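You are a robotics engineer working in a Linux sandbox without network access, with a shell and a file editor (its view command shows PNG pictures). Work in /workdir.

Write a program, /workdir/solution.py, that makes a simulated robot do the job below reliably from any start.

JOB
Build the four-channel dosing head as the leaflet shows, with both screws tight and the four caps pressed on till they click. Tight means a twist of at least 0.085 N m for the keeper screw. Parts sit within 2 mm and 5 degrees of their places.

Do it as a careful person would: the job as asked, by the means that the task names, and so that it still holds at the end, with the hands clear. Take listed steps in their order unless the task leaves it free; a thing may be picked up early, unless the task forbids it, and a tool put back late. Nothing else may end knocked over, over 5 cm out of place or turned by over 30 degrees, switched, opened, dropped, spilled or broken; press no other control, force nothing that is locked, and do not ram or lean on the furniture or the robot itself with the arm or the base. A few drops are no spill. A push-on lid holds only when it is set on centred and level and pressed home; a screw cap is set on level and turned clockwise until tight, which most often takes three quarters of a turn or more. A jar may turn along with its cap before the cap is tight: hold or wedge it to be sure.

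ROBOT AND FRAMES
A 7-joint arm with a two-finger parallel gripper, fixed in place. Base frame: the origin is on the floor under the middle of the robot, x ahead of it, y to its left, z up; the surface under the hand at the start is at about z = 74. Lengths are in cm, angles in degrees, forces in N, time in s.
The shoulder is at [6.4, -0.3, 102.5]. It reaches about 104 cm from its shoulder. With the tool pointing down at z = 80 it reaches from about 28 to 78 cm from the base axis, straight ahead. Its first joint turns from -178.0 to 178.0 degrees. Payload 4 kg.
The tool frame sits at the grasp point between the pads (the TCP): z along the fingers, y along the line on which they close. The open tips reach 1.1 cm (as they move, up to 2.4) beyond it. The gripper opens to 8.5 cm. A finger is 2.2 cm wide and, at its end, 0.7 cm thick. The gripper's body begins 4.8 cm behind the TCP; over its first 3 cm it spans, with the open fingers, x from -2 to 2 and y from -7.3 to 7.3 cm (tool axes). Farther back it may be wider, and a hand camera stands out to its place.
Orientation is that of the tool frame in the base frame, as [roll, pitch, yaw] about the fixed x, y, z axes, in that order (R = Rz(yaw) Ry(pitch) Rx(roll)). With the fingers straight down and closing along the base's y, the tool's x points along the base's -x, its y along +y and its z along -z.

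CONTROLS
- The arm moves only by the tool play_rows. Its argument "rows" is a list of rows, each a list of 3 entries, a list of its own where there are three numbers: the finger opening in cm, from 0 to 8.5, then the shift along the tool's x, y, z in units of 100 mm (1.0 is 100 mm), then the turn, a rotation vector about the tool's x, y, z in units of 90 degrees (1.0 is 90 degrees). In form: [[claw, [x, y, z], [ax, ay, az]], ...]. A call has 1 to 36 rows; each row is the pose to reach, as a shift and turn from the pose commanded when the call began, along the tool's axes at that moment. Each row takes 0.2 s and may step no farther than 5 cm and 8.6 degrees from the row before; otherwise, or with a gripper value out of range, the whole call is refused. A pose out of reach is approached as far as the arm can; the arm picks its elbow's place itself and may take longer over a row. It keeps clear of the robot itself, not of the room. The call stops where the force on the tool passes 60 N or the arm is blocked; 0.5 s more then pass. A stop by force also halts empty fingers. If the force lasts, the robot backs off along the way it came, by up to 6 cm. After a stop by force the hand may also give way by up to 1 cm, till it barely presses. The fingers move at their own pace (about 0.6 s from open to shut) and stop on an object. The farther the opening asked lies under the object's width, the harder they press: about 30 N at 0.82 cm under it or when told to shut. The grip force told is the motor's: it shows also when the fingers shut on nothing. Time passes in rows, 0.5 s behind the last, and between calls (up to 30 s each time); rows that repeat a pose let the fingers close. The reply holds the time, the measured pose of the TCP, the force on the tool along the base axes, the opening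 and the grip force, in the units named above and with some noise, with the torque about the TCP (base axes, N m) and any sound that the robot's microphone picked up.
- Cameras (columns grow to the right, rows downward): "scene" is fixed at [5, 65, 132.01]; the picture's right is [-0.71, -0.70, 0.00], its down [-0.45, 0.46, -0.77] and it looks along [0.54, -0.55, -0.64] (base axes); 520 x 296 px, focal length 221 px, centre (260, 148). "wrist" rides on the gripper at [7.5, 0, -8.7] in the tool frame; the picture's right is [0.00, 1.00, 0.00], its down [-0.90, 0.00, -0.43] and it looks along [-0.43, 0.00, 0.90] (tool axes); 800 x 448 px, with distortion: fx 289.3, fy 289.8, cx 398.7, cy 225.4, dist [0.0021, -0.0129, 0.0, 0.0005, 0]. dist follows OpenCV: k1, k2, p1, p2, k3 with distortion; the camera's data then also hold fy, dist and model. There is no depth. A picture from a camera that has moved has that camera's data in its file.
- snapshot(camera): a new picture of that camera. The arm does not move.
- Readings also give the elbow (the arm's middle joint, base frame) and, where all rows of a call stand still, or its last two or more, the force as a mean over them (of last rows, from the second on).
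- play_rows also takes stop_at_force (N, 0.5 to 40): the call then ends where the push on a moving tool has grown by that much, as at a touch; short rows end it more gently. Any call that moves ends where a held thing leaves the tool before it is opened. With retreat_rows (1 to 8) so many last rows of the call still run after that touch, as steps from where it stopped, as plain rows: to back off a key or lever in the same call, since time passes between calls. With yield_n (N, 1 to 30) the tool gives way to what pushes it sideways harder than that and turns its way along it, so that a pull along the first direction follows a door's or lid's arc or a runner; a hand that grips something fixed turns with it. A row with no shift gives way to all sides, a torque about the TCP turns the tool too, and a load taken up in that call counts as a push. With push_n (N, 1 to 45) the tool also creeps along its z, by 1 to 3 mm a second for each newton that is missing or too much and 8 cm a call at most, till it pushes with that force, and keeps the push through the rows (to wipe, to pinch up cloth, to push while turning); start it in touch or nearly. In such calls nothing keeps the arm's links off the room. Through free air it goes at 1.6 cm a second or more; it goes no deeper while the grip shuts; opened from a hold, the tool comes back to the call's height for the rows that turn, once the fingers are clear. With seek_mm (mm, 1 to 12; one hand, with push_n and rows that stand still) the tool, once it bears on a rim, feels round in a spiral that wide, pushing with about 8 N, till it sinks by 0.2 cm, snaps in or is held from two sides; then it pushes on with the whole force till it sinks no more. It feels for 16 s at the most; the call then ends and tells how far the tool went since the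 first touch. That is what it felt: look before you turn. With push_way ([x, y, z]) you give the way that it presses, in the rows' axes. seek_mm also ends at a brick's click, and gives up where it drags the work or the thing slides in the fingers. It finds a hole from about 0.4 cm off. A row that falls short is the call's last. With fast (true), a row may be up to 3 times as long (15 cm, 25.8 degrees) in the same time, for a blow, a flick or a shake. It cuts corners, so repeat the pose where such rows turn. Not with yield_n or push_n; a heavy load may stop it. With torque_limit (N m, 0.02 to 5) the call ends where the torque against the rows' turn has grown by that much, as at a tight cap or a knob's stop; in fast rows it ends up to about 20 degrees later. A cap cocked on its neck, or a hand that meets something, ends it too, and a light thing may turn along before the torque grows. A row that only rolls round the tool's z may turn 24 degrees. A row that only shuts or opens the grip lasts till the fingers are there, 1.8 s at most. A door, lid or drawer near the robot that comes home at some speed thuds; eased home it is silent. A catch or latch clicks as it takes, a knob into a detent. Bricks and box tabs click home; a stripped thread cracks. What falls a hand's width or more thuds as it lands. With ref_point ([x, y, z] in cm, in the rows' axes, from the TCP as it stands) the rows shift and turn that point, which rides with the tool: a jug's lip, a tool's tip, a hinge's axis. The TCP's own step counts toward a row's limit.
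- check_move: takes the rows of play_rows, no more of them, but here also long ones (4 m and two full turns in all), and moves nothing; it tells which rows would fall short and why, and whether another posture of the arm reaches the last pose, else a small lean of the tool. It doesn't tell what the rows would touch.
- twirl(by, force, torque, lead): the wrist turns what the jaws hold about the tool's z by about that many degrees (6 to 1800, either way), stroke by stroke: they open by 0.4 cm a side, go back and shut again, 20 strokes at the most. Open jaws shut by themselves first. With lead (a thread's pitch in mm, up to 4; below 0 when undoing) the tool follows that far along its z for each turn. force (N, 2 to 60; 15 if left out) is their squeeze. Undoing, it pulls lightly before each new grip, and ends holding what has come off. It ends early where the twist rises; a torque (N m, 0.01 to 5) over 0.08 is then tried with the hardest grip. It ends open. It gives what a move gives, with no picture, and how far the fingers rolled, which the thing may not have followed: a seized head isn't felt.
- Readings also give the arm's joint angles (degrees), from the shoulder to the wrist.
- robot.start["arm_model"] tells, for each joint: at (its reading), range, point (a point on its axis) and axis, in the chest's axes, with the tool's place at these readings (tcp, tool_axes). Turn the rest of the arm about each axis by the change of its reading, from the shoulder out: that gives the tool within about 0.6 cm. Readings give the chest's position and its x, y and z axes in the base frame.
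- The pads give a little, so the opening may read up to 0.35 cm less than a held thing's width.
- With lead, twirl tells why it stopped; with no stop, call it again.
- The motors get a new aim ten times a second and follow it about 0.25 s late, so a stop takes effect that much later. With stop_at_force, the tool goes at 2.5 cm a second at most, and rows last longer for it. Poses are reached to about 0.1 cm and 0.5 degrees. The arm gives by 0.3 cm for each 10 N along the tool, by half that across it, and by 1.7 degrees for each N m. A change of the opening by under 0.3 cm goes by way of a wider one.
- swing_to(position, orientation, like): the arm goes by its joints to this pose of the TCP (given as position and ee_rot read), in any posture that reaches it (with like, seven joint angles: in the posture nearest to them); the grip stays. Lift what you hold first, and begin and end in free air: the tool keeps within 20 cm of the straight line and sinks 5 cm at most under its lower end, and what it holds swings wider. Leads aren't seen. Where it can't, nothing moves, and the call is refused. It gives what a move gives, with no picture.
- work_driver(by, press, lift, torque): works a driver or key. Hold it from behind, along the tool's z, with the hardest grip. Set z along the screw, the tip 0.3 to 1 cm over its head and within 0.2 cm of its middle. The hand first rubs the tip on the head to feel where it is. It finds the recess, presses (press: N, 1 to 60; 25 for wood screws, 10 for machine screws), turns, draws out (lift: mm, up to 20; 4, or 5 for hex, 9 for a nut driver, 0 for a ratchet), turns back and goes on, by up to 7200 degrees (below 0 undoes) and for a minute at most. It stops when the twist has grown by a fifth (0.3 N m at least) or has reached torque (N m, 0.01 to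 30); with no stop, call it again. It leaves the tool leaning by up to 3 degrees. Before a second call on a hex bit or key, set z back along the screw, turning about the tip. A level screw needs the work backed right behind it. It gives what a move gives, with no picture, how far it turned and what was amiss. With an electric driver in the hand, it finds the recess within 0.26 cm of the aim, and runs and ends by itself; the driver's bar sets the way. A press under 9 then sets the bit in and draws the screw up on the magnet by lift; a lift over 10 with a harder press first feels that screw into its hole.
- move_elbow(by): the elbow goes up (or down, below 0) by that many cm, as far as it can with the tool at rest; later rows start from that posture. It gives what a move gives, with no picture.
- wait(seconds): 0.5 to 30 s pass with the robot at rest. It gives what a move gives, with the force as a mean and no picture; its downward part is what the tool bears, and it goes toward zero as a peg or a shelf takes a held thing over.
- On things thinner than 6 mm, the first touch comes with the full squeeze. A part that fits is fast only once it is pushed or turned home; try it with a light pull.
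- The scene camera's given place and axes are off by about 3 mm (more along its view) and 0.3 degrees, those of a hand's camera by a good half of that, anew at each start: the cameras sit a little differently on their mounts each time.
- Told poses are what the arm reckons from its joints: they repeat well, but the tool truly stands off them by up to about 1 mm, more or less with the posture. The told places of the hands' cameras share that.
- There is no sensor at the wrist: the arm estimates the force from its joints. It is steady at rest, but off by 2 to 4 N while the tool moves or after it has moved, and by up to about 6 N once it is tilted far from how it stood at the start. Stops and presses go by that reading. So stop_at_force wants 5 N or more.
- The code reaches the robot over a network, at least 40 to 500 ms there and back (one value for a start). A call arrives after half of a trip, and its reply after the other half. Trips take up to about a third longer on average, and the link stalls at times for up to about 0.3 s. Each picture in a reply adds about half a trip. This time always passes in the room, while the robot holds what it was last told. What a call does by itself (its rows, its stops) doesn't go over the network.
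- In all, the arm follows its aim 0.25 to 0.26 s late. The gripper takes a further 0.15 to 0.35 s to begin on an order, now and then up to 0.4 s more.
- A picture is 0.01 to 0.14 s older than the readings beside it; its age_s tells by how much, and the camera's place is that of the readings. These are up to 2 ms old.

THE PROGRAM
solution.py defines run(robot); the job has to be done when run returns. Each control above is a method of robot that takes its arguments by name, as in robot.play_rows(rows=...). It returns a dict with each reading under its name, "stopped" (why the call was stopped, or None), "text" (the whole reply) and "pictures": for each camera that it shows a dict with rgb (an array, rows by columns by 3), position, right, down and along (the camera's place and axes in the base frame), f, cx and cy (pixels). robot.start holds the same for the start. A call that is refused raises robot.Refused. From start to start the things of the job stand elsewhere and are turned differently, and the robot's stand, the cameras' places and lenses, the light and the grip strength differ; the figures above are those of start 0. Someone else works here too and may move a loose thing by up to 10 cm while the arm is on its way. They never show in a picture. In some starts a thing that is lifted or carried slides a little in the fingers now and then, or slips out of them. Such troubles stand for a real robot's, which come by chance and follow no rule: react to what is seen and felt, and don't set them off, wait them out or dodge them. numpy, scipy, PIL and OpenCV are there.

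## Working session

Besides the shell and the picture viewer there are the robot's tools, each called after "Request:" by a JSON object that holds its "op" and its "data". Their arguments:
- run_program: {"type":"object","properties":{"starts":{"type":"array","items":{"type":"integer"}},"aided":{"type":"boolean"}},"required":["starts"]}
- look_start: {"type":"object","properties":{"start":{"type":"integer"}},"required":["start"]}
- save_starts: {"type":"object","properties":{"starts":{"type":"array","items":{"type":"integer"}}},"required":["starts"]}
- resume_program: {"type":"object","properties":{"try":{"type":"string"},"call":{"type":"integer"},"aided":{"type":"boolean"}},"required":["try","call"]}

Start 0 reads:
time: 0.0
position: [28.86, 30.64, 111.0]
ee_rot: [179.9, 0.1, 180.0]
ft_force: [0.0, 0.0, 0.0]
torque: [0.0, 0.0, 0.0]
finger_gap: 8.52
grip_force: 0.1
joint angles: [51.3, 9.4, -2.2, 84.4, 0.4, 86.2, 126.5]
elbow: [10.71, 5.0, 144.0]
chest position: [-0.0, 0.01, 102.49]
chest axes: [[1.0, 0.0, 0.0], [0.0, 1.0, 0.0], [0.0, 0.0, 1.0]]
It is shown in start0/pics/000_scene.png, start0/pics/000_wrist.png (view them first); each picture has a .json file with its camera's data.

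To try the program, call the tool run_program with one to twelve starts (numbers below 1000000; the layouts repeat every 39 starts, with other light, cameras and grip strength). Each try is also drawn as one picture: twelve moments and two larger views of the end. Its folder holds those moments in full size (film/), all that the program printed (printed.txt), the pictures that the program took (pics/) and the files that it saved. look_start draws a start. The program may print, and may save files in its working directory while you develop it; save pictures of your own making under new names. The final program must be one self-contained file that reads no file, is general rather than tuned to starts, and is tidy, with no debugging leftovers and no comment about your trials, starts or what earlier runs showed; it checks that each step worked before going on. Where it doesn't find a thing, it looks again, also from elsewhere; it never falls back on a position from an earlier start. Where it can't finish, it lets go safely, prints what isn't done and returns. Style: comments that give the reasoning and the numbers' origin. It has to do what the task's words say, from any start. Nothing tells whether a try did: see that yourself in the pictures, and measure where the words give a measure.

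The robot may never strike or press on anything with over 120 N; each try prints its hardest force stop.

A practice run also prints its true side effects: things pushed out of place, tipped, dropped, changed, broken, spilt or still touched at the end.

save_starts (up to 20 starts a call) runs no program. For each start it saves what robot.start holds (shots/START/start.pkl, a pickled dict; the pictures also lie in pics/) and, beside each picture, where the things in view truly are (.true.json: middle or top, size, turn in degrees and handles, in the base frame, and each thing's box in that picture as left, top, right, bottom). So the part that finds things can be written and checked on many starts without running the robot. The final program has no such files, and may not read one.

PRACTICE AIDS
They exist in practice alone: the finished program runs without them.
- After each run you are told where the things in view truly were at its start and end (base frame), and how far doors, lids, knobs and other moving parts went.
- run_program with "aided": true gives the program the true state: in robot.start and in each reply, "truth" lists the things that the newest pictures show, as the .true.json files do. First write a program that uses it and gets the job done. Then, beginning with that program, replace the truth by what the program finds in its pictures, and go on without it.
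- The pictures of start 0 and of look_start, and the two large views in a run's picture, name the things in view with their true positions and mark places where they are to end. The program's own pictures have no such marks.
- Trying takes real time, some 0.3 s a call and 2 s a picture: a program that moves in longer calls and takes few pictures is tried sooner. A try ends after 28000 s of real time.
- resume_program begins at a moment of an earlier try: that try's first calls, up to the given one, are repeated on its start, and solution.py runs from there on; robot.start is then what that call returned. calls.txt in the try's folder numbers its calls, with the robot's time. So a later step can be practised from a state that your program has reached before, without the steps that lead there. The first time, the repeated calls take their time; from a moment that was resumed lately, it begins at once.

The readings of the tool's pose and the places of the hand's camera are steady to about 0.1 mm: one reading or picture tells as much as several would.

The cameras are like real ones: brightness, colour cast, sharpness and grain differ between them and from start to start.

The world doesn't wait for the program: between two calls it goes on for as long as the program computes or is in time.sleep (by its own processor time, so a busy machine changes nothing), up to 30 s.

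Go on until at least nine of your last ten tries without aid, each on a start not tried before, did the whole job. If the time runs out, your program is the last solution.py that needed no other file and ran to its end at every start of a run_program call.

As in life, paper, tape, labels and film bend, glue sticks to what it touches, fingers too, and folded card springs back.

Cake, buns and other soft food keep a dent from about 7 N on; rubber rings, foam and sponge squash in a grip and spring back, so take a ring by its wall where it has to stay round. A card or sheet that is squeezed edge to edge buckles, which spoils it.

```bash
cd /workdir; ls -laR . | head -50; cat start0/pics/*.json; nproc; free -g; python3 -c "import cv2, scipy, numpy; print(cv2.__version__, scipy.__version__, numpy.__version__)"; python3 --version
```

```text
.:
total 16
drwxr-xr-x  4 agent agent 4096 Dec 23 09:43 .
drwxr-xr-x 22 root  root  4096 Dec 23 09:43 ..
drwxr-xr-x  2 agent agent 4096 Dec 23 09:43 pics
drwxr-xr-x  3 agent agent 4096 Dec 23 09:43 start0

./pics:
total 8
drwxr-xr-x 2 agent agent 4096 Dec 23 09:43 .
drwxr-xr-x 4 agent agent 4096 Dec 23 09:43 ..

./start0:
total 12
drwxr-xr-x 3 agent agent 4096 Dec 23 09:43 .
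drwxr-xr-x 4 agent agent 4096 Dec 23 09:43 ..
drwxr-xr-x 2 agent agent 4096 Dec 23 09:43 pics

./start0/pics:
total 772
drwxr-xr-x 2 agent agent   4096 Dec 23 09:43 .
drwxr-xr-x 3 agent agent   4096 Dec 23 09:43 ..
-rw-r--r-- 1 agent agent    192 Jan  1  1970 000_scene.json
-rw-r--r-- 1 agent agent 246331 Jan  1  1970 000_scene.png
-rw-r--r-- 1 agent agent    267 Jan  1  1970 000_wrist.json
-rw-r--r-- 1 agent agent 523113 Jan  1  1970 000_wrist.png
{"position": [5.0, 65.0, 132.01], "right": [-0.7145, -0.6996, 0.0], "down": [-0.4466, 0.4562, -0.7697], "along": [0.5385, -0.55, -0.6384], "f": 220.9, "cx": 260.0, "cy": 148.0, "age_s": 0.086}{"position": [21.39, 30.69, 119.7], "right": [0.0003, 1.0, 0.0006], "down": [0.9027, -0.0005, 0.4304], "along": [0.4304, 0.0004, -0.9027], "f": 289.3, "cx": 398.7, "cy": 225.4, "fy": 289.8, "dist": [0.0021, -0.0129, 0.0, 0.0005, 0], "model": "radial", "age_s": 0.036}2
               total        used        free      shared  buff/cache   available
Mem:               3           0           3           0           0           3
Swap:              0           0           0
4.12.0 1.16.1 2.3.5
Python 3.13.15
```

View /workdir/start0/pics/000_scene.png

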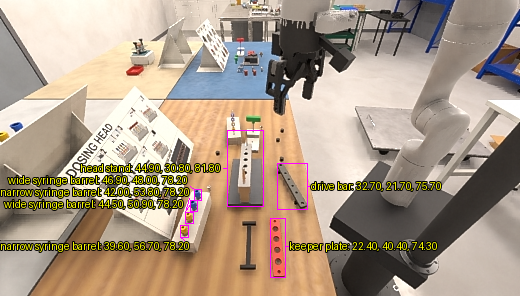

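View /workdir/start0/pics/000_wrist.png

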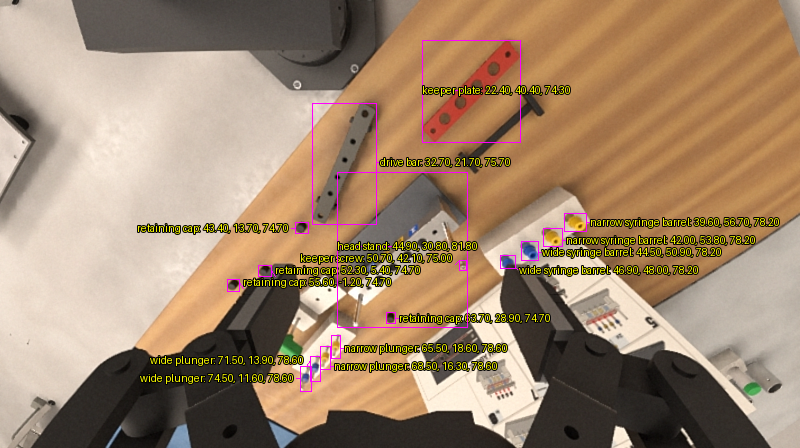

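Request:
{"op": "save_starts", "data": {"starts": [0,1,2,3,4,5,6,7,8,9,10,11,12,13,14,15,16,17,18,19]}}

```text
shots/0: start.pkl, pics/000_scene.true.json, pics/000_wrist.true.json
shots/1: start.pkl, pics/000_scene.true.json, pics/000_wrist.true.json
shots/2: start.pkl, pics/000_scene.true.json, pics/000_wrist.true.json
shots/3: start.pkl, pics/000_scene.true.json, pics/000_wrist.true.json
shots/4: start.pkl, pics/000_scene.true.json, pics/000_wrist.true.json
shots/5: start.pkl, pics/000_scene.true.json, pics/000_wrist.true.json
shots/6: start.pkl, pics/000_scene.true.json, pics/000_wrist.true.json
shots/7: start.pkl, pics/000_scene.true.json, pics/000_wrist.true.json
shots/8: start.pkl, pics/000_scene.true.json, pics/000_wrist.true.json
shots/9: start.pkl, pics/000_scene.true.json, pics/000_wrist.true.json
shots/10: start.pkl, pics/000_scene.true.json, pics/000_wrist.true.json
shots/11: start.pkl, pics/000_scene.true.json, pics/000_wrist.true.json
shots/12: start.pkl, pics/000_scene.true.json, pics/000_wrist.true.json
shots/13: start.pkl, pics/000_scene.true.json, pics/000_wrist.true.json
shots/14: start.pkl, pics/000_scene.true.json, pics/000_wrist.true.json
shots/15: start.pkl, pics/000_scene.true.json, pics/000_wrist.true.json
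shots/16: start.pkl, pics/000_scene.true.json, pics/000_wrist.true.json
shots/17: start.pkl, pics/000_scene.true.json, pics/000_wrist.true.json
shots/18: start.pkl, pics/000_scene.true.json, pics/000_wrist.true.json
shots/19: start.pkl, pics/000_scene.true.json, pics/000_wrist.true.json
```

Request:
{"op": "look_start", "data": {"start": 1}}

```text
time: 0.0
position: [45.37, 7.61, 103.24]
ee_rot: [-180.0, 0.0, -180.0]
ft_force: [0.0, 0.0, 0.0]
torque: [0.0, 0.0, 0.0]
finger_gap: 8.51
grip_force: 0.0
joint angles: [-32.7, 25.5, -64.1, 91.8, 23.4, 77.5, 145.6]
elbow: [20.3, -10.29, 140.7]
chest position: [0.02, -0.0, 102.47]
chest axes: [[1.0, 0.0, 0.0], [0.0, 1.0, 0.0], [0.0, 0.0, 1.0]]
pictures: runs/002_start1/pics/000_scene.png, runs/002_start1/pics/000_wrist.png
```

```bash
cd /workdir; ls -R shots/0 runs; cat shots/0/pics/000_wrist.true.json; echo; cat shots/0/pics/000_scene.true.json; python3 -c "
import pickle
d=pickle.load(open('shots/0/start.pkl','rb'))
for k,v in d.items():
    if k!='pictures': print(k, v)
for k,v in d['pictures'].items(): print(k, {a:(b.shape if a=='rgb' else b) for a,b in v.items()})
"
```

```text
runs:
002_start1

runs/002_start1:
pics

runs/002_start1/pics:
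000_scene.json
000_scene.png
000_wrist.json
000_wrist.png

shots/0:
pics
start.pkl

shots/0/pics:
000_scene.json
000_scene.png
000_scene.true.json
000_wrist.json
000_wrist.png
000_wrist.true.json
{"time_s": 0.0, "things": [{"name": "wide syringe barrel", "centre": [44.5, 50.9, 78.2], "size": [1.9, 1.8, 7.7], "yaw": -50.0, "tilt": 0, "foot_top_z": [74.4, 82.1], "box": [521, 241, 538, 260]}, {"name": "wide plunger", "centre": [71.5, 13.9, 78.6], "size": [1.5, 1.5, 8.4], "yaw": -38.0, "tilt": 0, "foot_top_z": [74.4, 82.8], "box": [310, 356, 320, 381]}, {"name": "narrow syringe barrel", "centre": [39.6, 56.7, 78.2], "size": [1.9, 1.8, 7.7], "yaw": -50.0, "tilt": 0, "foot_top_z": [74.4, 82.1], "box": [564, 213, 586, 231]}, {"name": "narrow plunger", "centre": [65.5, 18.6, 78.6], "size": [1.5, 1.5, 8.4], "yaw": -38.0, "tilt": 0, "foot_top_z": [74.4, 82.8], "box": [331, 335, 340, 358]}, {"name": "narrow syringe barrel", "centre": [42.0, 53.8, 78.2], "size": [1.9, 1.8, 7.7], "yaw": -50.0, "tilt": 0, "foot_top_z": [74.4, 82.1], "box": [543, 228, 562, 246]}, {"name": "narrow plunger", "centre": [68.5, 16.3, 78.6], "size": [1.5, 1.5, 8.4], "yaw": -38.0, "tilt": 0, "foot_top_z": [74.4, 82.8], "box": [320, 346, 330, 369]}, {"name": "wide syringe barrel", "centre": [46.9, 48.0, 78.2], "size": [1.9, 1.8, 7.7], "yaw": -50.0, "tilt": 0, "foot_top_z": [74.4, 82.1], "box": [500, 255, 515, 268]}, {"name": "wide plunger", "centre": [74.5, 11.6, 78.6], "size": [1.5, 1.5, 8.4], "yaw": -38.0, "tilt": 0, "foot_top_z": [74.4, 82.8], "box": [300, 366, 311, 391]}, {"name": "keeper plate", "centre": [22.4, 40.4, 74.3], "size": [15.8, 3.0, 0.6], "yaw": -44.0, "tilt": 0, "foot_top_z": [74.0, 74.6], "box": [422, 40, 520, 142]}, {"name": "drive bar", "centre": [32.7, 21.7, 75.7], "size": [20.0, 2.4, 1.0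], "yaw": -27.0, "tilt": 0, "foot_top_z": [75.2, 76.2], "box": [312, 103, 376, 224]}, {"name": "retaining cap", "centre": [55.6, -1.2, 74.7], "size": [1.6, 1.6, 1.5], "yaw": -174.0, "tilt": 0, "foot_top_z": [74.0, 75.5], "box": [227, 279, 239, 291]}, {"name": "retaining cap", "centre": [52.3, 5.4, 74.7], "size": [1.6, 1.6, 1.5], "yaw": 97.0, "tilt": 0, "foot_top_z": [74.0, 75.5], "box": [258, 265, 271, 276]}, {"name": "retaining cap", "centre": [63.7, 28.9, 74.7], "size": [1.6, 1.6, 1.5], "yaw": 117.0, "tilt": 0, "foot_top_z": [74.0, 75.5], "box": [386, 312, 395, 323]}, {"name": "retaining cap", "centre": [43.4, 13.7, 74.7], "size": [1.6, 1.6, 1.5], "yaw": 46.0, "tilt": 0, "foot_top_z": [74.0, 75.5], "box": [295, 222, 308, 233]}, {"name": "keeper screw", "centre": [50.7, 42.1, 75.0], "size": [1.0, 1.0, 2.1], "yaw": 21.0, "tilt": 0, "foot_top_z": [74.0, 76.1], "box": [459, 260, 466, 270]}, {"name": "head stand", "centre": [44.9, 30.8, 81.8], "size": [21.0, 11.0, 15.6], "yaw": -45.0, "tilt": 0, "foot_top_z": [74.0, 89.6], "box": [337, 172, 467, 327]}]}
{"time_s": 0.0, "things": [{"name": "wide syringe barrel", "centre": [44.5, 50.9, 78.2], "size": [1.9, 1.8, 7.7], "yaw": -50.0, "tilt": 0, "foot_top_z": [74.4, 82.1], "box": [190, 200, 197, 211]}, {"name": "wide plunger", "centre": [71.5, 13.9, 78.6], "size": [1.5, 1.5, 8.4], "yaw": -38.0, "tilt": 0, "foot_top_z": [74.4, 82.8]}, {"name": "narrow syringe barrel", "centre": [39.6, 56.7, 78.2], "size": [1.9, 1.8, 7.7], "yaw": -50.0, "tilt": 0, "foot_top_z": [74.4, 82.1], "box": [180, 225, 188, 237]}, {"name": "narrow plunger", "centre": [65.5, 18.6, 78.6], "size": [1.5, 1.5, 8.4], "yaw": -38.0, "tilt": 0, "foot_top_z": [74.4, 82.8]}, {"name": "narrow syringe barrel", "centre": [42.0, 53.8, 78.2], "size": [1.9, 1.8, 7.7], "yaw":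 -50.0, "tilt": 0, "foot_top_z": [74.4, 82.1], "box": [185, 212, 193, 223]}, {"name": "narrow plunger", "centre": [68.5, 16.3, 78.6], "size": [1.5, 1.5, 8.4], "yaw": -38.0, "tilt": 0, "foot_top_z": [74.4, 82.8]}, {"name": "wide syringe barrel", "centre": [46.9, 48.0, 78.2], "size": [1.9, 1.8, 7.7], "yaw": -50.0, "tilt": 0, "foot_top_z": [74.4, 82.1], "box": [194, 189, 201, 200]}, {"name": "wide plunger", "centre": [74.5, 11.6, 78.6], "size": [1.5, 1.5, 8.4], "yaw": -38.0, "tilt": 0, "foot_top_z": [74.4, 82.8]}, {"name": "keeper plate", "centre": [22.4, 40.4, 74.3], "size": [15.8, 3.0, 0.6], "yaw": -44.0, "tilt": 0, "foot_top_z": [74.0, 74.6], "box": [270, 218, 285, 277]}, {"name": "drive bar", "centre": [32.7, 21.7, 75.7], "size": [20.0, 2.4, 1.0], "yaw": -27.0, "tilt": 0, "foot_top_z": [75.2, 76.2], "box": [277, 163, 307, 209]}, {"name": "retaining cap", "centre": [55.6, -1.2, 74.7], "size": [1.6, 1.6, 1.5], "yaw": -174.0, "tilt": 0, "foot_top_z": [74.0, 75.5]}, {"name": "retaining cap", "centre": [52.3, 5.4, 74.7], "size": [1.6, 1.6, 1.5], "yaw": 97.0, "tilt": 0, "foot_top_z": [74.0, 75.5]}, {"name": "retaining cap", "centre": [63.7, 28.9, 74.7], "size": [1.6, 1.6, 1.5], "yaw": 117.0, "tilt": 0, "foot_top_z": [74.0, 75.5]}, {"name": "retaining cap", "centre": [43.4, 13.7, 74.7], "size": [1.6, 1.6, 1.5], "yaw": 46.0, "tilt": 0, "foot_top_z": [74.0, 75.5]}, {"name": "keeper screw", "centre": [50.7, 42.1, 75.0], "size": [1.0, 1.0, 2.1], "yaw": 21.0, "tilt": 0, "foot_top_z": [74.0, 76.1]}, {"name": "head stand", "centre": [44.9, 30.8, 81.8], "size": [21.0, 11.0, 15.6], "yaw": -45.0, "tilt": 0, "foot_top_z": [74.0, 89.6], "box": [227, 130, 263, 206]}]}stopped None
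text time: 0.0
position: [28.86, 30.64, 111.0]
ee_rot: [179.9, 0.1, 180.0]
ft_force: [0.0, 0.0, 0.0]
torque: [0.0, 0.0, 0.0]
finger_gap: 8.52
grip_force: 0.1
joint angles: [51.3, 9.4, -2.2, 84.4, 0.4, 86.2, 126.5]
elbow: [10.71, 5.0, 144.0]
chest position: [-0.0, 0.01, 102.49]
chest axes: [[1.0, 0.0, 0.0], [0.0, 1.0, 0.0], [0.0, 0.0, 1.0]]
time 0.0
position [28.86, 30.64, 111.0]
ee_rot [179.9, 0.1, 180.0]
ft_force [0.0, 0.0, 0.0]
torque [0.0, 0.0, 0.0]
finger_gap 8.52
grip_force 0.1
joint angles [51.3, 9.4, -2.2, 84.4, 0.4, 86.2, 126.5]
elbow [10.71, 5.0, 144.0]
chest position [-0.0, 0.01, 102.49]
chest axes [[1.0, 0.0, 0.0], [0.0, 1.0, 0.0], [0.0, 0.0, 1.0]]
arm_model {'at': [51.33, 9.39, -2.16, 84.35, 0.36, 86.18, 126.54], 'range': [[-175.0, 175.0], [-126.0, 126.0], [-175.0, 175.0], [2.0, 145.0], [-175.0, 175.0], [-117.0, 117.0], [-175.0, 175.0]], 'point': [[6.0, 0.0, -12.84], [6.42, -0.34, 0.0], [9.06, 1.94, 20.76], [10.69, 5.0, 41.52], [22.56, 22.1, 40.16], [28.83, 30.6, 39.47], [28.83, 30.63, 22.73]], 'axis': [[0.0, 0.0, 1.0], [-0.7808, 0.6248, 0.0], [-0.1019, -0.1273, -0.9866], [-0.8034, 0.5953, 0.0061], [-0.5938, -0.802, 0.0651], [-0.8037, 0.595, -0.0001], [-0.001, -0.0011, 1.0]], 'slides': [False, False, False, False, False, False, False], 'tcp': [28.85, 30.65, 8.52], 'tool_axes': [[-1.0, -0.0005, -0.001], [-0.0005, 1.0, 0.0011], [0.001, 0.0011, -1.0]]}
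scene {'position': array([  5.  ,  65.  , 132.01]), 'right': array([-0.7145, -0.6996,  0.    ]), 'down': array([-0.4466,  0.4562, -0.7697]), 'along': array([ 0.5385, -0.55  , -0.6384]), 'f': 220.9, 'cx': 260.0, 'cy': 148.0, 'age_s': 0.086, 'rgb': (296, 520, 3)}
wrist {'position': array([ 21.39,  30.69, 119.7 ]), 'right': array([3.e-04, 1.e+00, 6.e-04]), 'down': array([ 9.027e-01, -5.000e-04,  4.304e-01]), 'along': array([ 4.304e-01,  4.000e-04, -9.027e-01]), 'f': 289.3, 'cx': 398.7, 'cy': 225.4, 'fy': 289.8, 'dist': array([ 0.0021, -0.0129,  0.    ,  0.0005,  0.    ]), 'model': 'radial', 'age_s': 0.036, 'rgb': (448, 800, 3)}
```

View /workdir/runs/002_start1/pics/000_wrist.png

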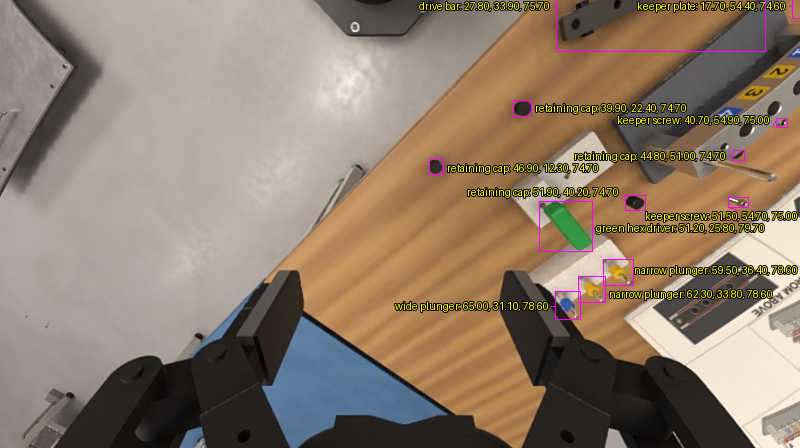

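View /workdir/runs/002_start1/pics/000_scene.png

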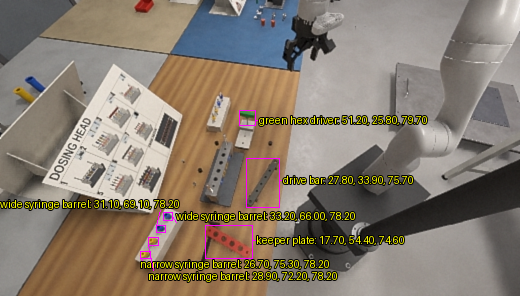

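Request:
{"op": "save_starts", "data": {"starts": [20,21,22,23,24,25,26,27,28,29,30,31,32,33,34,35,36,37,38]}}

```text
shots/20: start.pkl, pics/000_scene.true.json, pics/000_wrist.true.json
shots/21: start.pkl, pics/000_scene.true.json, pics/000_wrist.true.json
shots/22: start.pkl, pics/000_scene.true.json, pics/000_wrist.true.json
shots/23: start.pkl, pics/000_scene.true.json, pics/000_wrist.true.json
shots/24: start.pkl, pics/000_scene.true.json, pics/000_wrist.true.json
shots/25: start.pkl, pics/000_scene.true.json, pics/000_wrist.true.json
shots/26: start.pkl, pics/000_scene.true.json, pics/000_wrist.true.json
shots/27: start.pkl, pics/000_scene.true.json, pics/000_wrist.true.json
shots/28: start.pkl, pics/000_scene.true.json, pics/000_wrist.true.json
shots/29: start.pkl, pics/000_scene.true.json, pics/000_wrist.true.json
shots/30: start.pkl, pics/000_scene.true.json, pics/000_wrist.true.json
shots/31: start.pkl, pics/000_scene.true.json, pics/000_wrist.true.json
shots/32: start.pkl, pics/000_scene.true.json, pics/000_wrist.true.json
shots/33: start.pkl, pics/000_scene.true.json, pics/000_wrist.true.json
shots/34: start.pkl, pics/000_scene.true.json, pics/000_wrist.true.json
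shots/35: start.pkl, pics/000_scene.true.json, pics/000_wrist.true.json
shots/36: start.pkl, pics/000_scene.true.json, pics/000_wrist.true.json
shots/37: start.pkl, pics/000_scene.true.json, pics/000_wrist.true.json
shots/38: start.pkl, pics/000_scene.true.json, pics/000_wrist.true.json
```

```bash
cd /workdir; mkdir -p v; python3 -c "
import cv2, numpy as np
ims=[cv2.imread(f'shots/{i}/pics/000_scene.png') for i in range(12)]
print([i.shape for i in ims])
rows=[np.hstack(ims[r*3:r*3+3]) for r in range(4)]
cv2.imwrite('v/a.png',np.vstack(rows))
"
python3 - <<'E'
import json,pickle,glob
for i in range(39):
    try: d=pickle.load(open(f'/workdir/shots/{i}/start.pkl','rb'))
    except: continue
    t=json.load(open(f'/workdir/shots/{i}/pics/000_scene.true.json'))['things']
    s=[x for x in t if x['name']=='head stand']
    print(i,d['position'],d['pictures']['scene']['position'],len(t),[(x['centre'],x['yaw']) for x in s], d['chest position'])
E
```

```text
[(296, 520, 3), (296, 520, 3), (296, 520, 3), (296, 520, 3), (296, 520, 3), (296, 520, 3), (296, 520, 3), (296, 520, 3), (296, 520, 3), (296, 520, 3), (296, 520, 3), (296, 520, 3)]
0 [28.86, 30.64, 111.0] [  5.    65.   132.01] 16 [([44.9, 30.8, 81.8], -45.0)] [-0.0, 0.01, 102.49]
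1 [45.37, 7.61, 103.24] [  5.  50. 148.] 16 [] [0.02, -0.0, 102.47]
2 [43.17, -12.39, 106.83] [ 22.  50. 148.] 16 [] [-0.0, 0.01, 102.48]
3 [42.15, 12.53, 111.9] [  5.   -50.   148.01] 16 [] [0.01, 0.01, 102.47]
4 [40.82, 21.15, 111.33] [ 40.  50. 148.] 16 [] [0.01, -0.0, 102.49]
5 [45.99, -1.62, 107.0] [  5.    65.   132.01] 13 [] [-0.01, -0.01, 102.49]
6 [47.11, 27.19, 102.34] [ 22.  65. 148.] 16 [([48.4, 27.2, 81.8], -45.0)] [-0.01, -0.0, 102.49]
7 [42.13, 18.53, 105.97] [  5.    50.   132.01] 16 [] [0.02, -0.02, 102.47]
8 [42.92, 16.62, 105.11] [ 22.    50.   132.01] 16 [] [0.02, -0.0, 102.49]
9 [18.77, 41.93, 101.82] [  5.    65.   148.01] 15 [([48.4, 41.4, 81.8], -45.0)] [0.01, 0.02, 102.47]
10 [53.65, 8.4, 101.23] [  5.    50.   132.01] 16 [] [0.01, -0.01, 102.48]
11 [42.61, -2.73, 110.61] [  5.    50.   148.01] 15 [] [0.0, 0.0, 102.49]
12 [44.81, 10.27, 112.27] [ 22. -50. 148.] 16 [] [-0.01, -0.01, 102.46]
13 [40.81, -12.34, 109.77] [  5.    50.   148.01] 16 [] [-0.01, 0.01, 102.47]
14 [52.86, -2.53, 104.08] [ 22.    50.   148.01] 16 [] [-0.02, 0.0, 102.48]
15 [5.12, 45.67, 101.99] [  5.  65. 148.] 11 [] [0.0, 0.01, 102.48]
16 [9.34, 36.44, 111.04] [  5.    65.   148.01] 14 [] [-0.01, 0.01, 102.48]
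17 [44.24, 5.75, 106.71] [ 40.    50.   148.01] 16 [] [-0.0, -0.01, 102.49]
18 [35.24, 29.51, 101.86] [ 22.   -50.   148.01] 16 [([58.5, 5.0, 81.8], -90.0)] [0.03, -0.01, 102.47]
19 [41.24, 27.16, 106.43] [  5. -65. 132.] 16 [([52.0, 23.7, 81.8], -45.0)] [0.0, -0.03, 102.49]
20 [51.21, -18.31, 103.29] [ 40.    65.   132.01] 16 [] [0.01, 0.0, 102.49]
21 [53.6, -9.25, 103.88] [ 22.    50.   148.01] 16 [] [-0.01, -0.0, 102.48]
22 [23.07, 29.71, 111.8] [  5.    65.   148.01] 16 [([41.4, 41.4, 81.8], -45.0)] [-0.01, -0.01, 102.47]
23 [32.25, 32.78, 109.6] [ 40.   -65.   132.01] 16 [] [0.01, -0.01, 102.48]
24 [45.44, 6.94, 103.01] [ 22.  65. 132.] 16 [] [-0.02, -0.0, 102.48]
25 [48.8, 1.17, 102.47] [  5.  50. 132.] 16 [] [0.02, 0.01, 102.49]
26 [22.77, 41.12, 109.11] [ 40.    50.   132.01] 16 [] [-0.01, -0.0, 102.46]
27 [24.75, 37.06, 107.13] [ 40.    65.   148.01] 16 [] [0.0, -0.0, 102.47]
28 [44.88, 10.04, 110.27] [  5.   -50.   148.01] 16 [] [0.01, 0.0, 102.48]
29 [42.99, 16.24, 108.46] [  5.    50.   148.01] 16 [([48.4, 27.2, 81.8], -45.0)] [-0.01, -0.0, 102.49]
30 [45.68, -5.63, 106.68] [ 22.    50.   148.01] 16 [] [0.01, -0.0, 102.48]
31 [16.76, 33.64, 111.61] [ 22.    50.   132.01] 16 [] [0.0, -0.02, 102.48]
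32 [29.75, 35.09, 103.86] [ 22. -50. 132.] 16 [] [-0.0, 0.01, 102.5]
33 [44.51, -11.47, 108.73] [  5.   -50.   148.01] 16 [([48.5, -10.0, 81.8], -90.0)] [0.01, 0.01, 102.5]
34 [25.8, 38.1, 105.94] [ 40.  65. 132.] 16 [([52.0, 30.8, 81.8], -45.0)] [0.01, 0.0, 102.48]
35 [38.3, 27.08, 112.19] [ 22.    65.   148.01] 16 [] [0.01, 0.01, 102.47]
36 [43.42, 15.25, 108.82] [  5.  50. 132.] 16 [] [0.01, -0.01, 102.47]
37 [29.64, -32.82, 106.07] [ 40.   -65.   148.01] 16 [] [-0.01, -0.01, 102.49]
38 [25.73, 38.11, 106.61] [  5.    65.   132.01] 16 [([37.8, 44.9, 81.8], -45.0)] [0.0, 0.01, 102.49]
```

View /workdir/v/a.png

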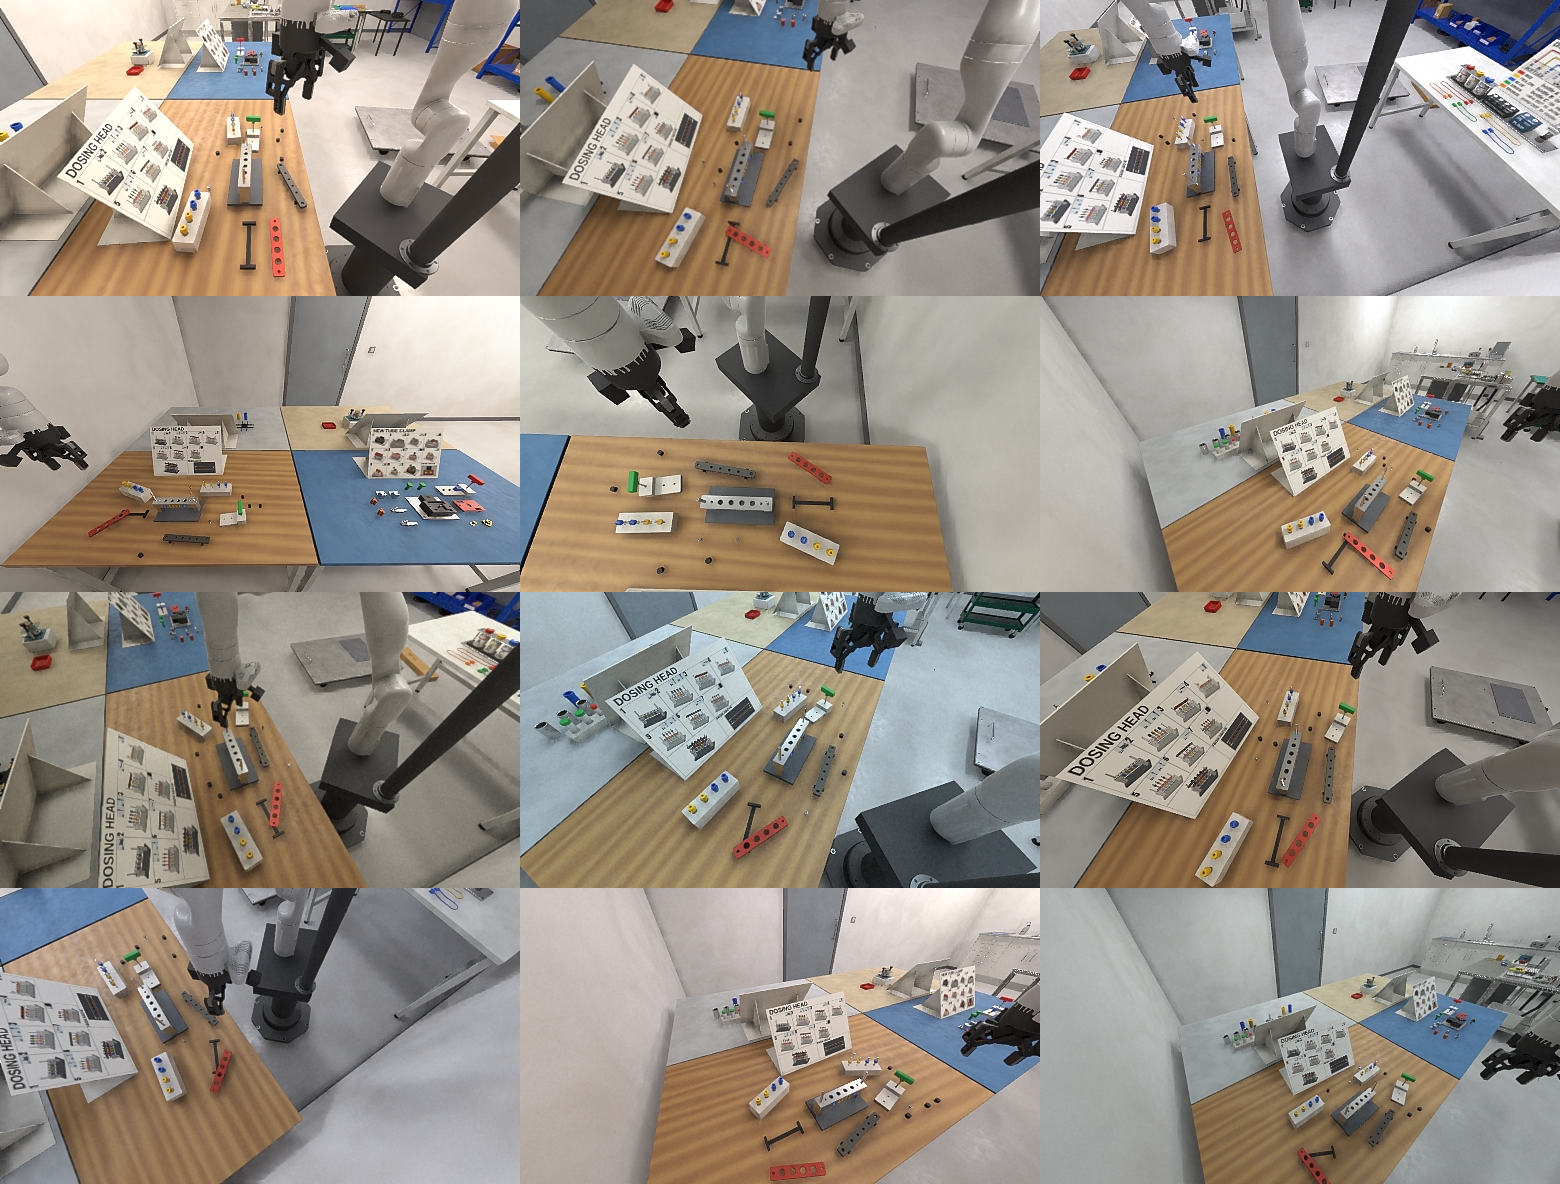

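```bash
cd /workdir; mkdir -p dev; cat > dev/explib.py <<'E'
import numpy as np, cv2, json, pickle
from scipy.spatial.transform import Rotation as Rot
CAM_P=np.array([7.5,0,-8.7])
CAM_R=np.array([[0,1,0],[-0.9027,0,-0.4304],[-0.4304,0,0.9027]]).T  # columns right, down, along
def pose(r): return np.array(r['position'],float), Rot.from_euler('xyz',r['ee_rot'],degrees=True).as_matrix()
def down(yaw):
    "tool down; tool x points along world yaw"
    c,s=np.cos(np.radians(yaw)),np.sin(np.radians(yaw))
    x=np.array([c,s,0]); z=np.array([0,0,-1.]); return np.array([x,np.cross(z,x),z]).T
class Arm:
    def __init__(s,robot):
        s.r=robot; s.last=robot.start; s.claw=8.5; s.n=0
    def go(s,p,R=None,claw=None,step=3.0,rstep=8.0,**kw):
        if claw is not None: s.claw=claw
        for _ in range(6):
            p0,R0=pose(s.last)
            if R is None: R=R0
            d=R0.T@(np.array(p)-p0); w=Rot.from_matrix(R0.T@R).as_rotvec(degrees=True)
            n=int(max(1,np.ceil(np.linalg.norm(d)/step),np.ceil(np.linalg.norm(w)/rstep)))
            rows=[[s.claw,list(d*k/n/10),list(w*k/n/90)] for k in range(1,min(n,34)+1)]
            rows.append(rows[-1])
            s.last=s.r.play_rows(rows=rows,**kw)
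            if n<=34 or s.last['stopped']: break
        if s.last['stopped']: print('STOP',s.last['stopped'])
        return s.last
    def cam_to(s,eye,target,up):
        a=np.array(target,float)-eye; a/=np.linalg.norm(a)
        r=np.cross(a,up); r/=np.linalg.norm(r); d=np.cross(a,r)
        R=np.array([r,d,a]).T@CAM_R.T
        R=Rot.from_matrix(R).as_matrix()
        return s.go(np.array(eye)-R@CAM_P,R)
    def snap(s,name=None,cam='wrist'):
        r=s.r.snapshot(camera=cam); pic=r['pictures'][cam]
        if name:
            pickle.dump(r,open(name+'.pkl','wb'))
        return pic
E
cat > dev/e1.py <<'E'
def run(robot):
    a=Arm(robot)
    print(robot.start.keys())
    print(robot.start.get('truth'))
    c=np.array([71,55.4,88.]); f=np.array([-1,-1,0])/2**.5; l=np.array([-1,1,0])/2**.5
    n=f*0.7+np.array([0,0,.7])
    r=a.go([35,30,115],down(45)); print(r['text']); print(r.keys(), r['pictures'].keys())
    r=a.cam_to(c+n*32,c,np.array([0,0,1.])); print(r['text'])
    r=a.snap('l0')
E
cat dev/explib.py dev/e1.py > solution.py
```

```text
(no output)
```

Request:
{"op": "run_program", "data": {"starts": [0], "aided": true}}

```text
start 0: the program ran to its end; ended at 8 s after 3 calls; force stops 0; side effects: none; picture: runs/004_start0/film.png
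truly, at the start (base frame, cm): wide syringe barrel middle [44.5, 50.9, 78.2], turned -50.0 degrees; wide plunger middle [71.5, 13.9, 78.6], turned -38.0 degrees; narrow syringe barrel middle [39.6, 56.7, 78.2], turned -50.0 degrees; narrow plunger middle [65.5, 18.6, 78.6], turned -38.0 degrees; narrow syringe barrel middle [42.0, 53.8, 78.2], turned -50.0 degrees; narrow plunger middle [68.5, 16.3, 78.6], turned -38.0 degrees; wide syringe barrel middle [46.9, 48.0, 78.2], turned -50.0 degrees; wide plunger middle [74.5, 11.6, 78.6], turned -38.0 degrees; keeper plate middle [22.4, 40.4, 74.3], turned -44.0 degrees; drive bar middle [32.7, 21.7, 75.7], turned -27.0 degrees; retaining cap middle [55.6, -1.2, 74.7], turned -174.0 degrees; retaining cap middle [52.3, 5.4, 74.7], turned 97.0 degrees; retaining cap middle [63.7, 28.9, 74.7], turned 117.0 degrees; retaining cap middle [43.4, 13.7, 74.7], turned 46.0 degrees; keeper screw middle [50.7, 42.1, 75.0], turned 21.0 degrees; head stand middle [44.9, 30.8, 81.8], turned -45.0 degrees
truly, at the end (base frame, cm): wide syringe barrel middle [44.5, 50.9, 78.2], turned -50.0 degrees; narrow syringe barrel middle [39.6, 56.7, 78.2], turned -50.0 degrees; narrow syringe barrel middle [42.0, 53.8, 78.2], turned -50.0 degrees; wide syringe barrel middle [46.9, 48.0, 78.2], turned -50.0 degrees; keeper plate middle [22.4, 40.4, 74.3], turned -44.0 degrees; drive bar middle [32.7, 21.7, 75.7], turned -27.0 degrees; leaflet middle [66.0, 53.3, 87.3], turned -41.0 degrees; head stand middle [44.9, 30.8, 81.8], turned -45.0 degrees; barrel holder middle [43.3, 52.3, 76.5], turned -50.0 degrees; green hex driver middle [61.4, 11.3, 79.7], turned 42.0 degrees; plunger holder middle [70.0, 15.1, 75.9], turned -38.0 degrees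; screw holder middle [58.8, 14.3, 75.7], turned -48.0 degrees; plate rest middle [27.9, 45.6, 74.6], turned -45.0 degrees
 16.3, 78.6], 'size': [1.5, 1.5, 8.4], 'yaw': -38.0, 'tilt': 0, 'foot_top_z': [74.4, 82.8]}, {'name': 'wide syringe barrel', 'centre': [46.9, 48.0, 78.2], 'size': [1.9, 1.8, 7.7], 'yaw': -50.0, 'tilt': 0, 'foot_top_z': [74.4, 82.1]}, {'name': 'wide plunger', 'centre': [74.5, 11.6, 78.6], 'size': [1.5, 1.5, 8.4], 'yaw': -38.0, 'tilt': 0, 'foot_top_z': [74.4, 82.8]}, {'name': 'keeper plate', 'centre': [22.4, 40.4, 74.3], 'size': [15.8, 3.0, 0.6], 'yaw': -44.0, 'tilt': 0, 'foot_top_z': [74.0, 74.6]}, {'name': 'drive bar', 'centre': [32.7, 21.7, 75.7], 'size': [20.0, 2.4, 1.0], 'yaw': -27.0, 'tilt': 0, 'foot_top_z': [75.2, 76.2]}, {'name': 'retaining cap', 'centre': [55.6, -1.2, 74.7], 'size': [1.6, 1.6, 1.5], 'yaw': -174.0, 'tilt': 0, 'foot_top_z': [74.0, 75.5]}, {'name': 'retaining cap', 'centre': [52.3, 5.4, 74.7], 'size': [1.6, 1.6, 1.5], 'yaw': 97.0, 'tilt': 0, 'foot_top_z': [74.0, 75.5]}, {'name': 'retaining cap', 'centre': [63.7, 28.9, 74.7], 'size': [1.6, 1.6, 1.5], 'yaw': 117.0, 'tilt': 0, 'foot_top_z': [74.0, 75.5]}, {'name': 'retaining cap', 'centre': [43.4, 13.7, 74.7], 'size': [1.6, 1.6, 1.5], 'yaw': 46.0, 'tilt': 0, 'foot_top_z': [74.0, 75.5]}, {'name': 'keeper screw', 'centre': [50.7, 42.1, 75.0], 'size': [1.0, 1.0, 2.1], 'yaw': 21.0, 'tilt': 0, 'foot_top_z': [74.0, 76.1]}, {'name': 'head stand', 'centre': [44.9, 30.8, 81.8], 'size': [21.0, 11.0, 15.6], 'yaw': -45.0, 'tilt': 0, 'foot_top_z': [74.0, 89.6]}]
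time: 4.2
position: [35.04, 30.02, 115.0]
ee_rot: [-179.9, 0.0, 45.0]
ft_force: [-0.3, -1.8, 1.1]
torque: [0.43, -0.06, 0.22]
finger_gap: 8.52
grip_force: 0.1
joint angles: [58.2, 14.3, 17.6, 71.2, -4.4, 95.1, 3.5]
elbow: [12.07, 8.69, 143.23]
joints allow a turn about the tool's z of: [190.0, -180.0]
chest position: [-0.0, 0.01, 102.49]
chest axes: [[1.0, 0.0, 0.0], [0.0, 1.0, 0.0], [0.0, 0.0, 1.0]]
dict_keys(['stopped', 'text', 'time', 'position', 'ee_rot', 'ft_force', 'torque', 'finger_gap', 'grip_force', 'joint angles', 'elbow', "joints allow a turn about the tool's z of", 'chest position', 'chest axes', 'truth', 'pictures']) dict_keys([])
time: 8.1
position: [59.17, 43.55, 100.45]
ee_rot: [-179.9, -70.3, 44.8]
ft_force: [0.4, 1.5, 2.0]
torque: [-0.14, 0.07, 0.06]
finger_gap: 8.52
grip_force: 0.0
joint angles: [3.7, 43.8, -47.1, 113.5, -11.4, -38.5, 38.8]
elbow: [34.8, 1.1, 133.19]
joints allow a turn about the tool's z of: [350.0, -350.0]
chest position: [-0.0, 0.01, 102.49]
chest axes: [[1.0, 0.0, 0.0], [0.0, 1.0, 0.0], [0.0, 0.0, 1.0]]
```

```bash
cd /workdir; ls -R runs/004_start0; cat runs/004_start0/calls.txt
```

```text
runs/004_start0:
calls.txt
film
film.png
l0.pkl
pics
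printed.txt
solution.py

runs/004_start0/film:
00_0s.png
01_0s.png
02_0s.png
03_8s.png
04_8s.png
05_8s.png
06_8s.png
07_8s.png
08_8s.png
09_8s.png
10_8s.png
11_8s.png

runs/004_start0/pics:
000_scene.json
000_scene.png
000_wrist.json
000_wrist.png
004_wrist.json
004_wrist.png
1 4.2 s play_rows
2 8.1 s play_rows
3 8.3 s snapshot
```

View /workdir/runs/004_start0/film.png

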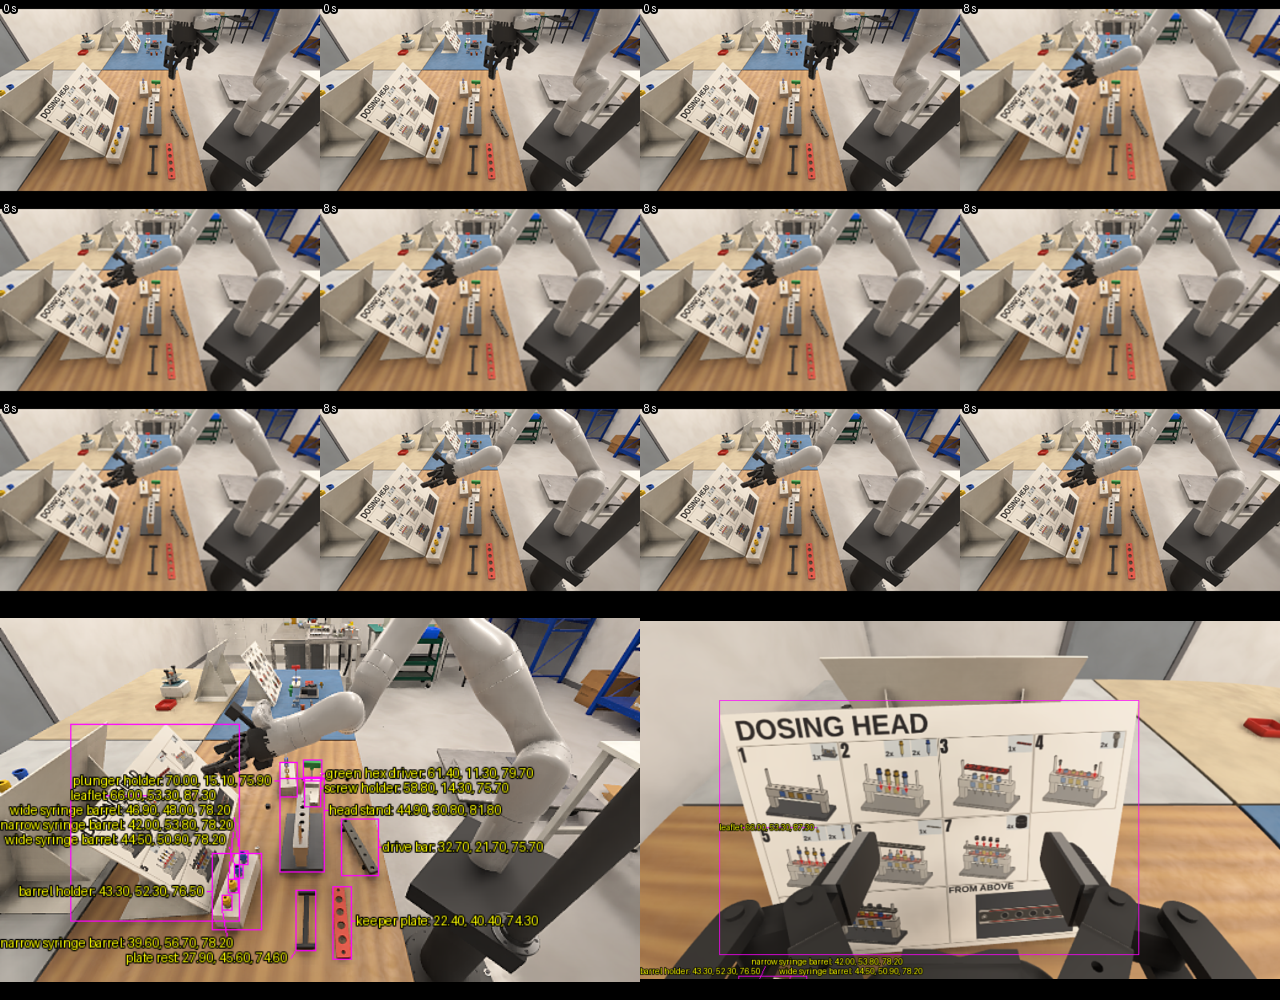

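```bash
cd /workdir; python3 -c "
import pickle
d=pickle.load(open('runs/004_start0/l0.pkl','rb'))
for t in d['truth']: print(t)
print({k:v for k,v in d['pictures']['wrist'].items() if k!='rgb'})
"
```

```text
{'name': 'wide syringe barrel', 'centre': [44.5, 50.9, 78.2], 'size': [1.9, 1.8, 7.7], 'yaw': -50.0, 'tilt': 0, 'foot_top_z': [74.4, 82.1]}
{'name': 'narrow syringe barrel', 'centre': [39.6, 56.7, 78.2], 'size': [1.9, 1.8, 7.7], 'yaw': -50.0, 'tilt': 0, 'foot_top_z': [74.4, 82.1]}
{'name': 'narrow syringe barrel', 'centre': [42.0, 53.8, 78.2], 'size': [1.9, 1.8, 7.7], 'yaw': -50.0, 'tilt': 0, 'foot_top_z': [74.4, 82.1]}
{'name': 'wide syringe barrel', 'centre': [46.9, 48.0, 78.2], 'size': [1.9, 1.8, 7.7], 'yaw': -50.0, 'tilt': 0, 'foot_top_z': [74.4, 82.1]}
{'name': 'keeper plate', 'centre': [22.4, 40.4, 74.3], 'size': [15.8, 3.0, 0.6], 'yaw': -44.0, 'tilt': 0, 'foot_top_z': [74.0, 74.6]}
{'name': 'drive bar', 'centre': [32.7, 21.7, 75.7], 'size': [20.0, 2.4, 1.0], 'yaw': -27.0, 'tilt': 0, 'foot_top_z': [75.2, 76.2]}
{'name': 'leaflet', 'centre': [66.0, 53.3, 87.3], 'size': [42.0, 19.3, 26.5], 'yaw': -41.0, 'tilt': 0, 'foot_top_z': [74.0, 100.5]}
{'name': 'head stand', 'centre': [44.9, 30.8, 81.8], 'size': [21.0, 11.0, 15.6], 'yaw': -45.0, 'tilt': 0, 'foot_top_z': [74.0, 89.6]}
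{'name': 'barrel holder', 'centre': [43.3, 52.3, 76.5], 'size': [16.0, 5.6, 5.0], 'yaw': -50.0, 'tilt': 0, 'foot_top_z': [74.0, 79.0]}
{'name': 'green hex driver', 'centre': [61.4, 11.3, 79.7], 'size': [6.0, 1.8, 10.6], 'yaw': 42.0, 'tilt': 1, 'foot_top_z': [74.3, 85.1]}
{'name': 'plunger holder', 'centre': [70.0, 15.1, 75.9], 'size': [16.0, 5.6, 3.8], 'yaw': -38.0, 'tilt': 0, 'foot_top_z': [74.0, 77.8]}
{'name': 'screw holder', 'centre': [58.8, 14.3, 75.7], 'size': [12.0, 5.6, 3.4], 'yaw': -48.0, 'tilt': 0, 'foot_top_z': [74.0, 77.4]}
{'name': 'plate rest', 'centre': [27.9, 45.6, 74.6], 'size': [12.8, 4.0, 1.2], 'yaw': -45.0, 'tilt': 0, 'foot_top_z': [74.0, 75.2]}
{'position': array([ 55.2 ,  39.62, 110.45]), 'right': array([ 7.053e-01, -7.089e-01, -6.000e-04]), 'down': array([-0.5036, -0.5004, -0.7044]), 'along': array([ 0.499 ,  0.4971, -0.7098]), 'f': 289.3, 'cx': 398.7, 'cy': 225.4, 'fy': 289.8, 'dist': array([ 0.0021, -0.0129,  0.    ,  0.0005,  0.    ]), 'model': 'radial', 'age_s': 0.026}
```

View /workdir/runs/004_start0/pics/004_wrist.png

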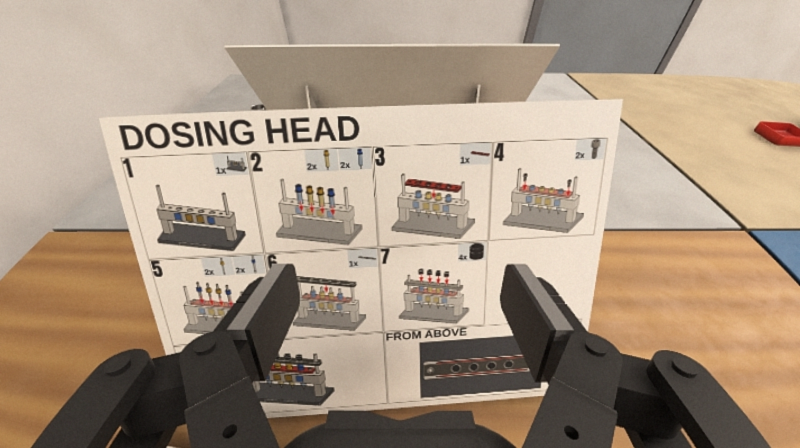

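```bash
cd /workdir; cat >> dev/explib.py <<'E'
def ray(pic,uv):
    K=np.array([[pic['f'],0,pic['cx']],[0,pic.get('fy',pic['f']),pic['cy']],[0,0,1]])
    n=cv2.undistortPoints(np.array(uv,float).reshape(-1,1,2),K,np.array(pic.get('dist',np.zeros(5)),float)).reshape(-1,2)
    return n[:,:1]*pic['right']+n[:,1:]*pic['down']+pic['along']
def onz(pic,uv,z):
    d=ray(pic,uv); return pic['position']+d*((z-pic['position'][2])/d[:,2:])
def proj(pic,P):
    P=np.asarray(P,float); q=(P-pic['position'])@np.array([pic['right'],pic['down'],pic['along']]).T
    x,y=q[...,0]/q[...,2],q[...,1]/q[...,2]
    k1,k2,p1,p2,k3=pic.get('dist',np.zeros(5)); r2=x*x+y*y; g=1+r2*(k1+r2*(k2+r2*k3))
    return np.stack([pic['f']*(x*g+2*p1*x*y+p2*(r2+2*x*x))+pic['cx'],pic.get('fy',pic['f'])*(y*g+p1*(r2+2*y*y)+2*p2*x*y)+pic['cy']],-1)
E
python3 - <<'E'
import sys; sys.path.insert(0,'/workdir/dev')
from explib import *
d=pickle.load(open('/workdir/runs/004_start0/l0.pkl','rb')); pic=d['pictures']['wrist']
T=onz(pic,[[101,118],[622,99]],100.4); print(T, np.linalg.norm(T[0]-T[1]))
print(onz(pic,[[200,420],[545,400]],74.6))
E
```

```text
[[ 54.05096322  72.03482097 100.4       ]
 [ 86.93603835  43.7920728  100.4       ]] 43.34836779826072
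[[45.16360167 59.24324973 74.6       ]
 [72.62905181 34.41972565 74.6       ]]
```

```bash
cd /workdir; cat > dev/e1.py <<'E'
def run(robot):
    a=Arm(robot)
    top=np.array([70.3,57.6,100.4]); u=np.array([np.cos(np.radians(-41)),np.sin(np.radians(-41)),0])
    f=np.array([u[1],-u[0],0]); dn=f*0.5+np.array([0,0,-.866]); n=f*.866+np.array([0,0,.5])
    r=a.go([35,30,115],down(45))
    k=0
    for v,d in ((9,17),(17,17),(24,19)):
        for x in ((-15,-5,5,15) if v!=17 else (15,5,-5,-15)) if v<20 else (-10,10):
            c=top+u*x+dn*v
            nn=n if v<20 else f*.7+np.array([0,0,.714])
            r=a.cam_to(c+nn*d,c+dn*2,np.array([0,0,1.])); print(r['position'],r['ee_rot'])
            a.snap('l%d'%k); k+=1
E
cat dev/explib.py dev/e1.py > solution.py
```

```text
(no output)
```

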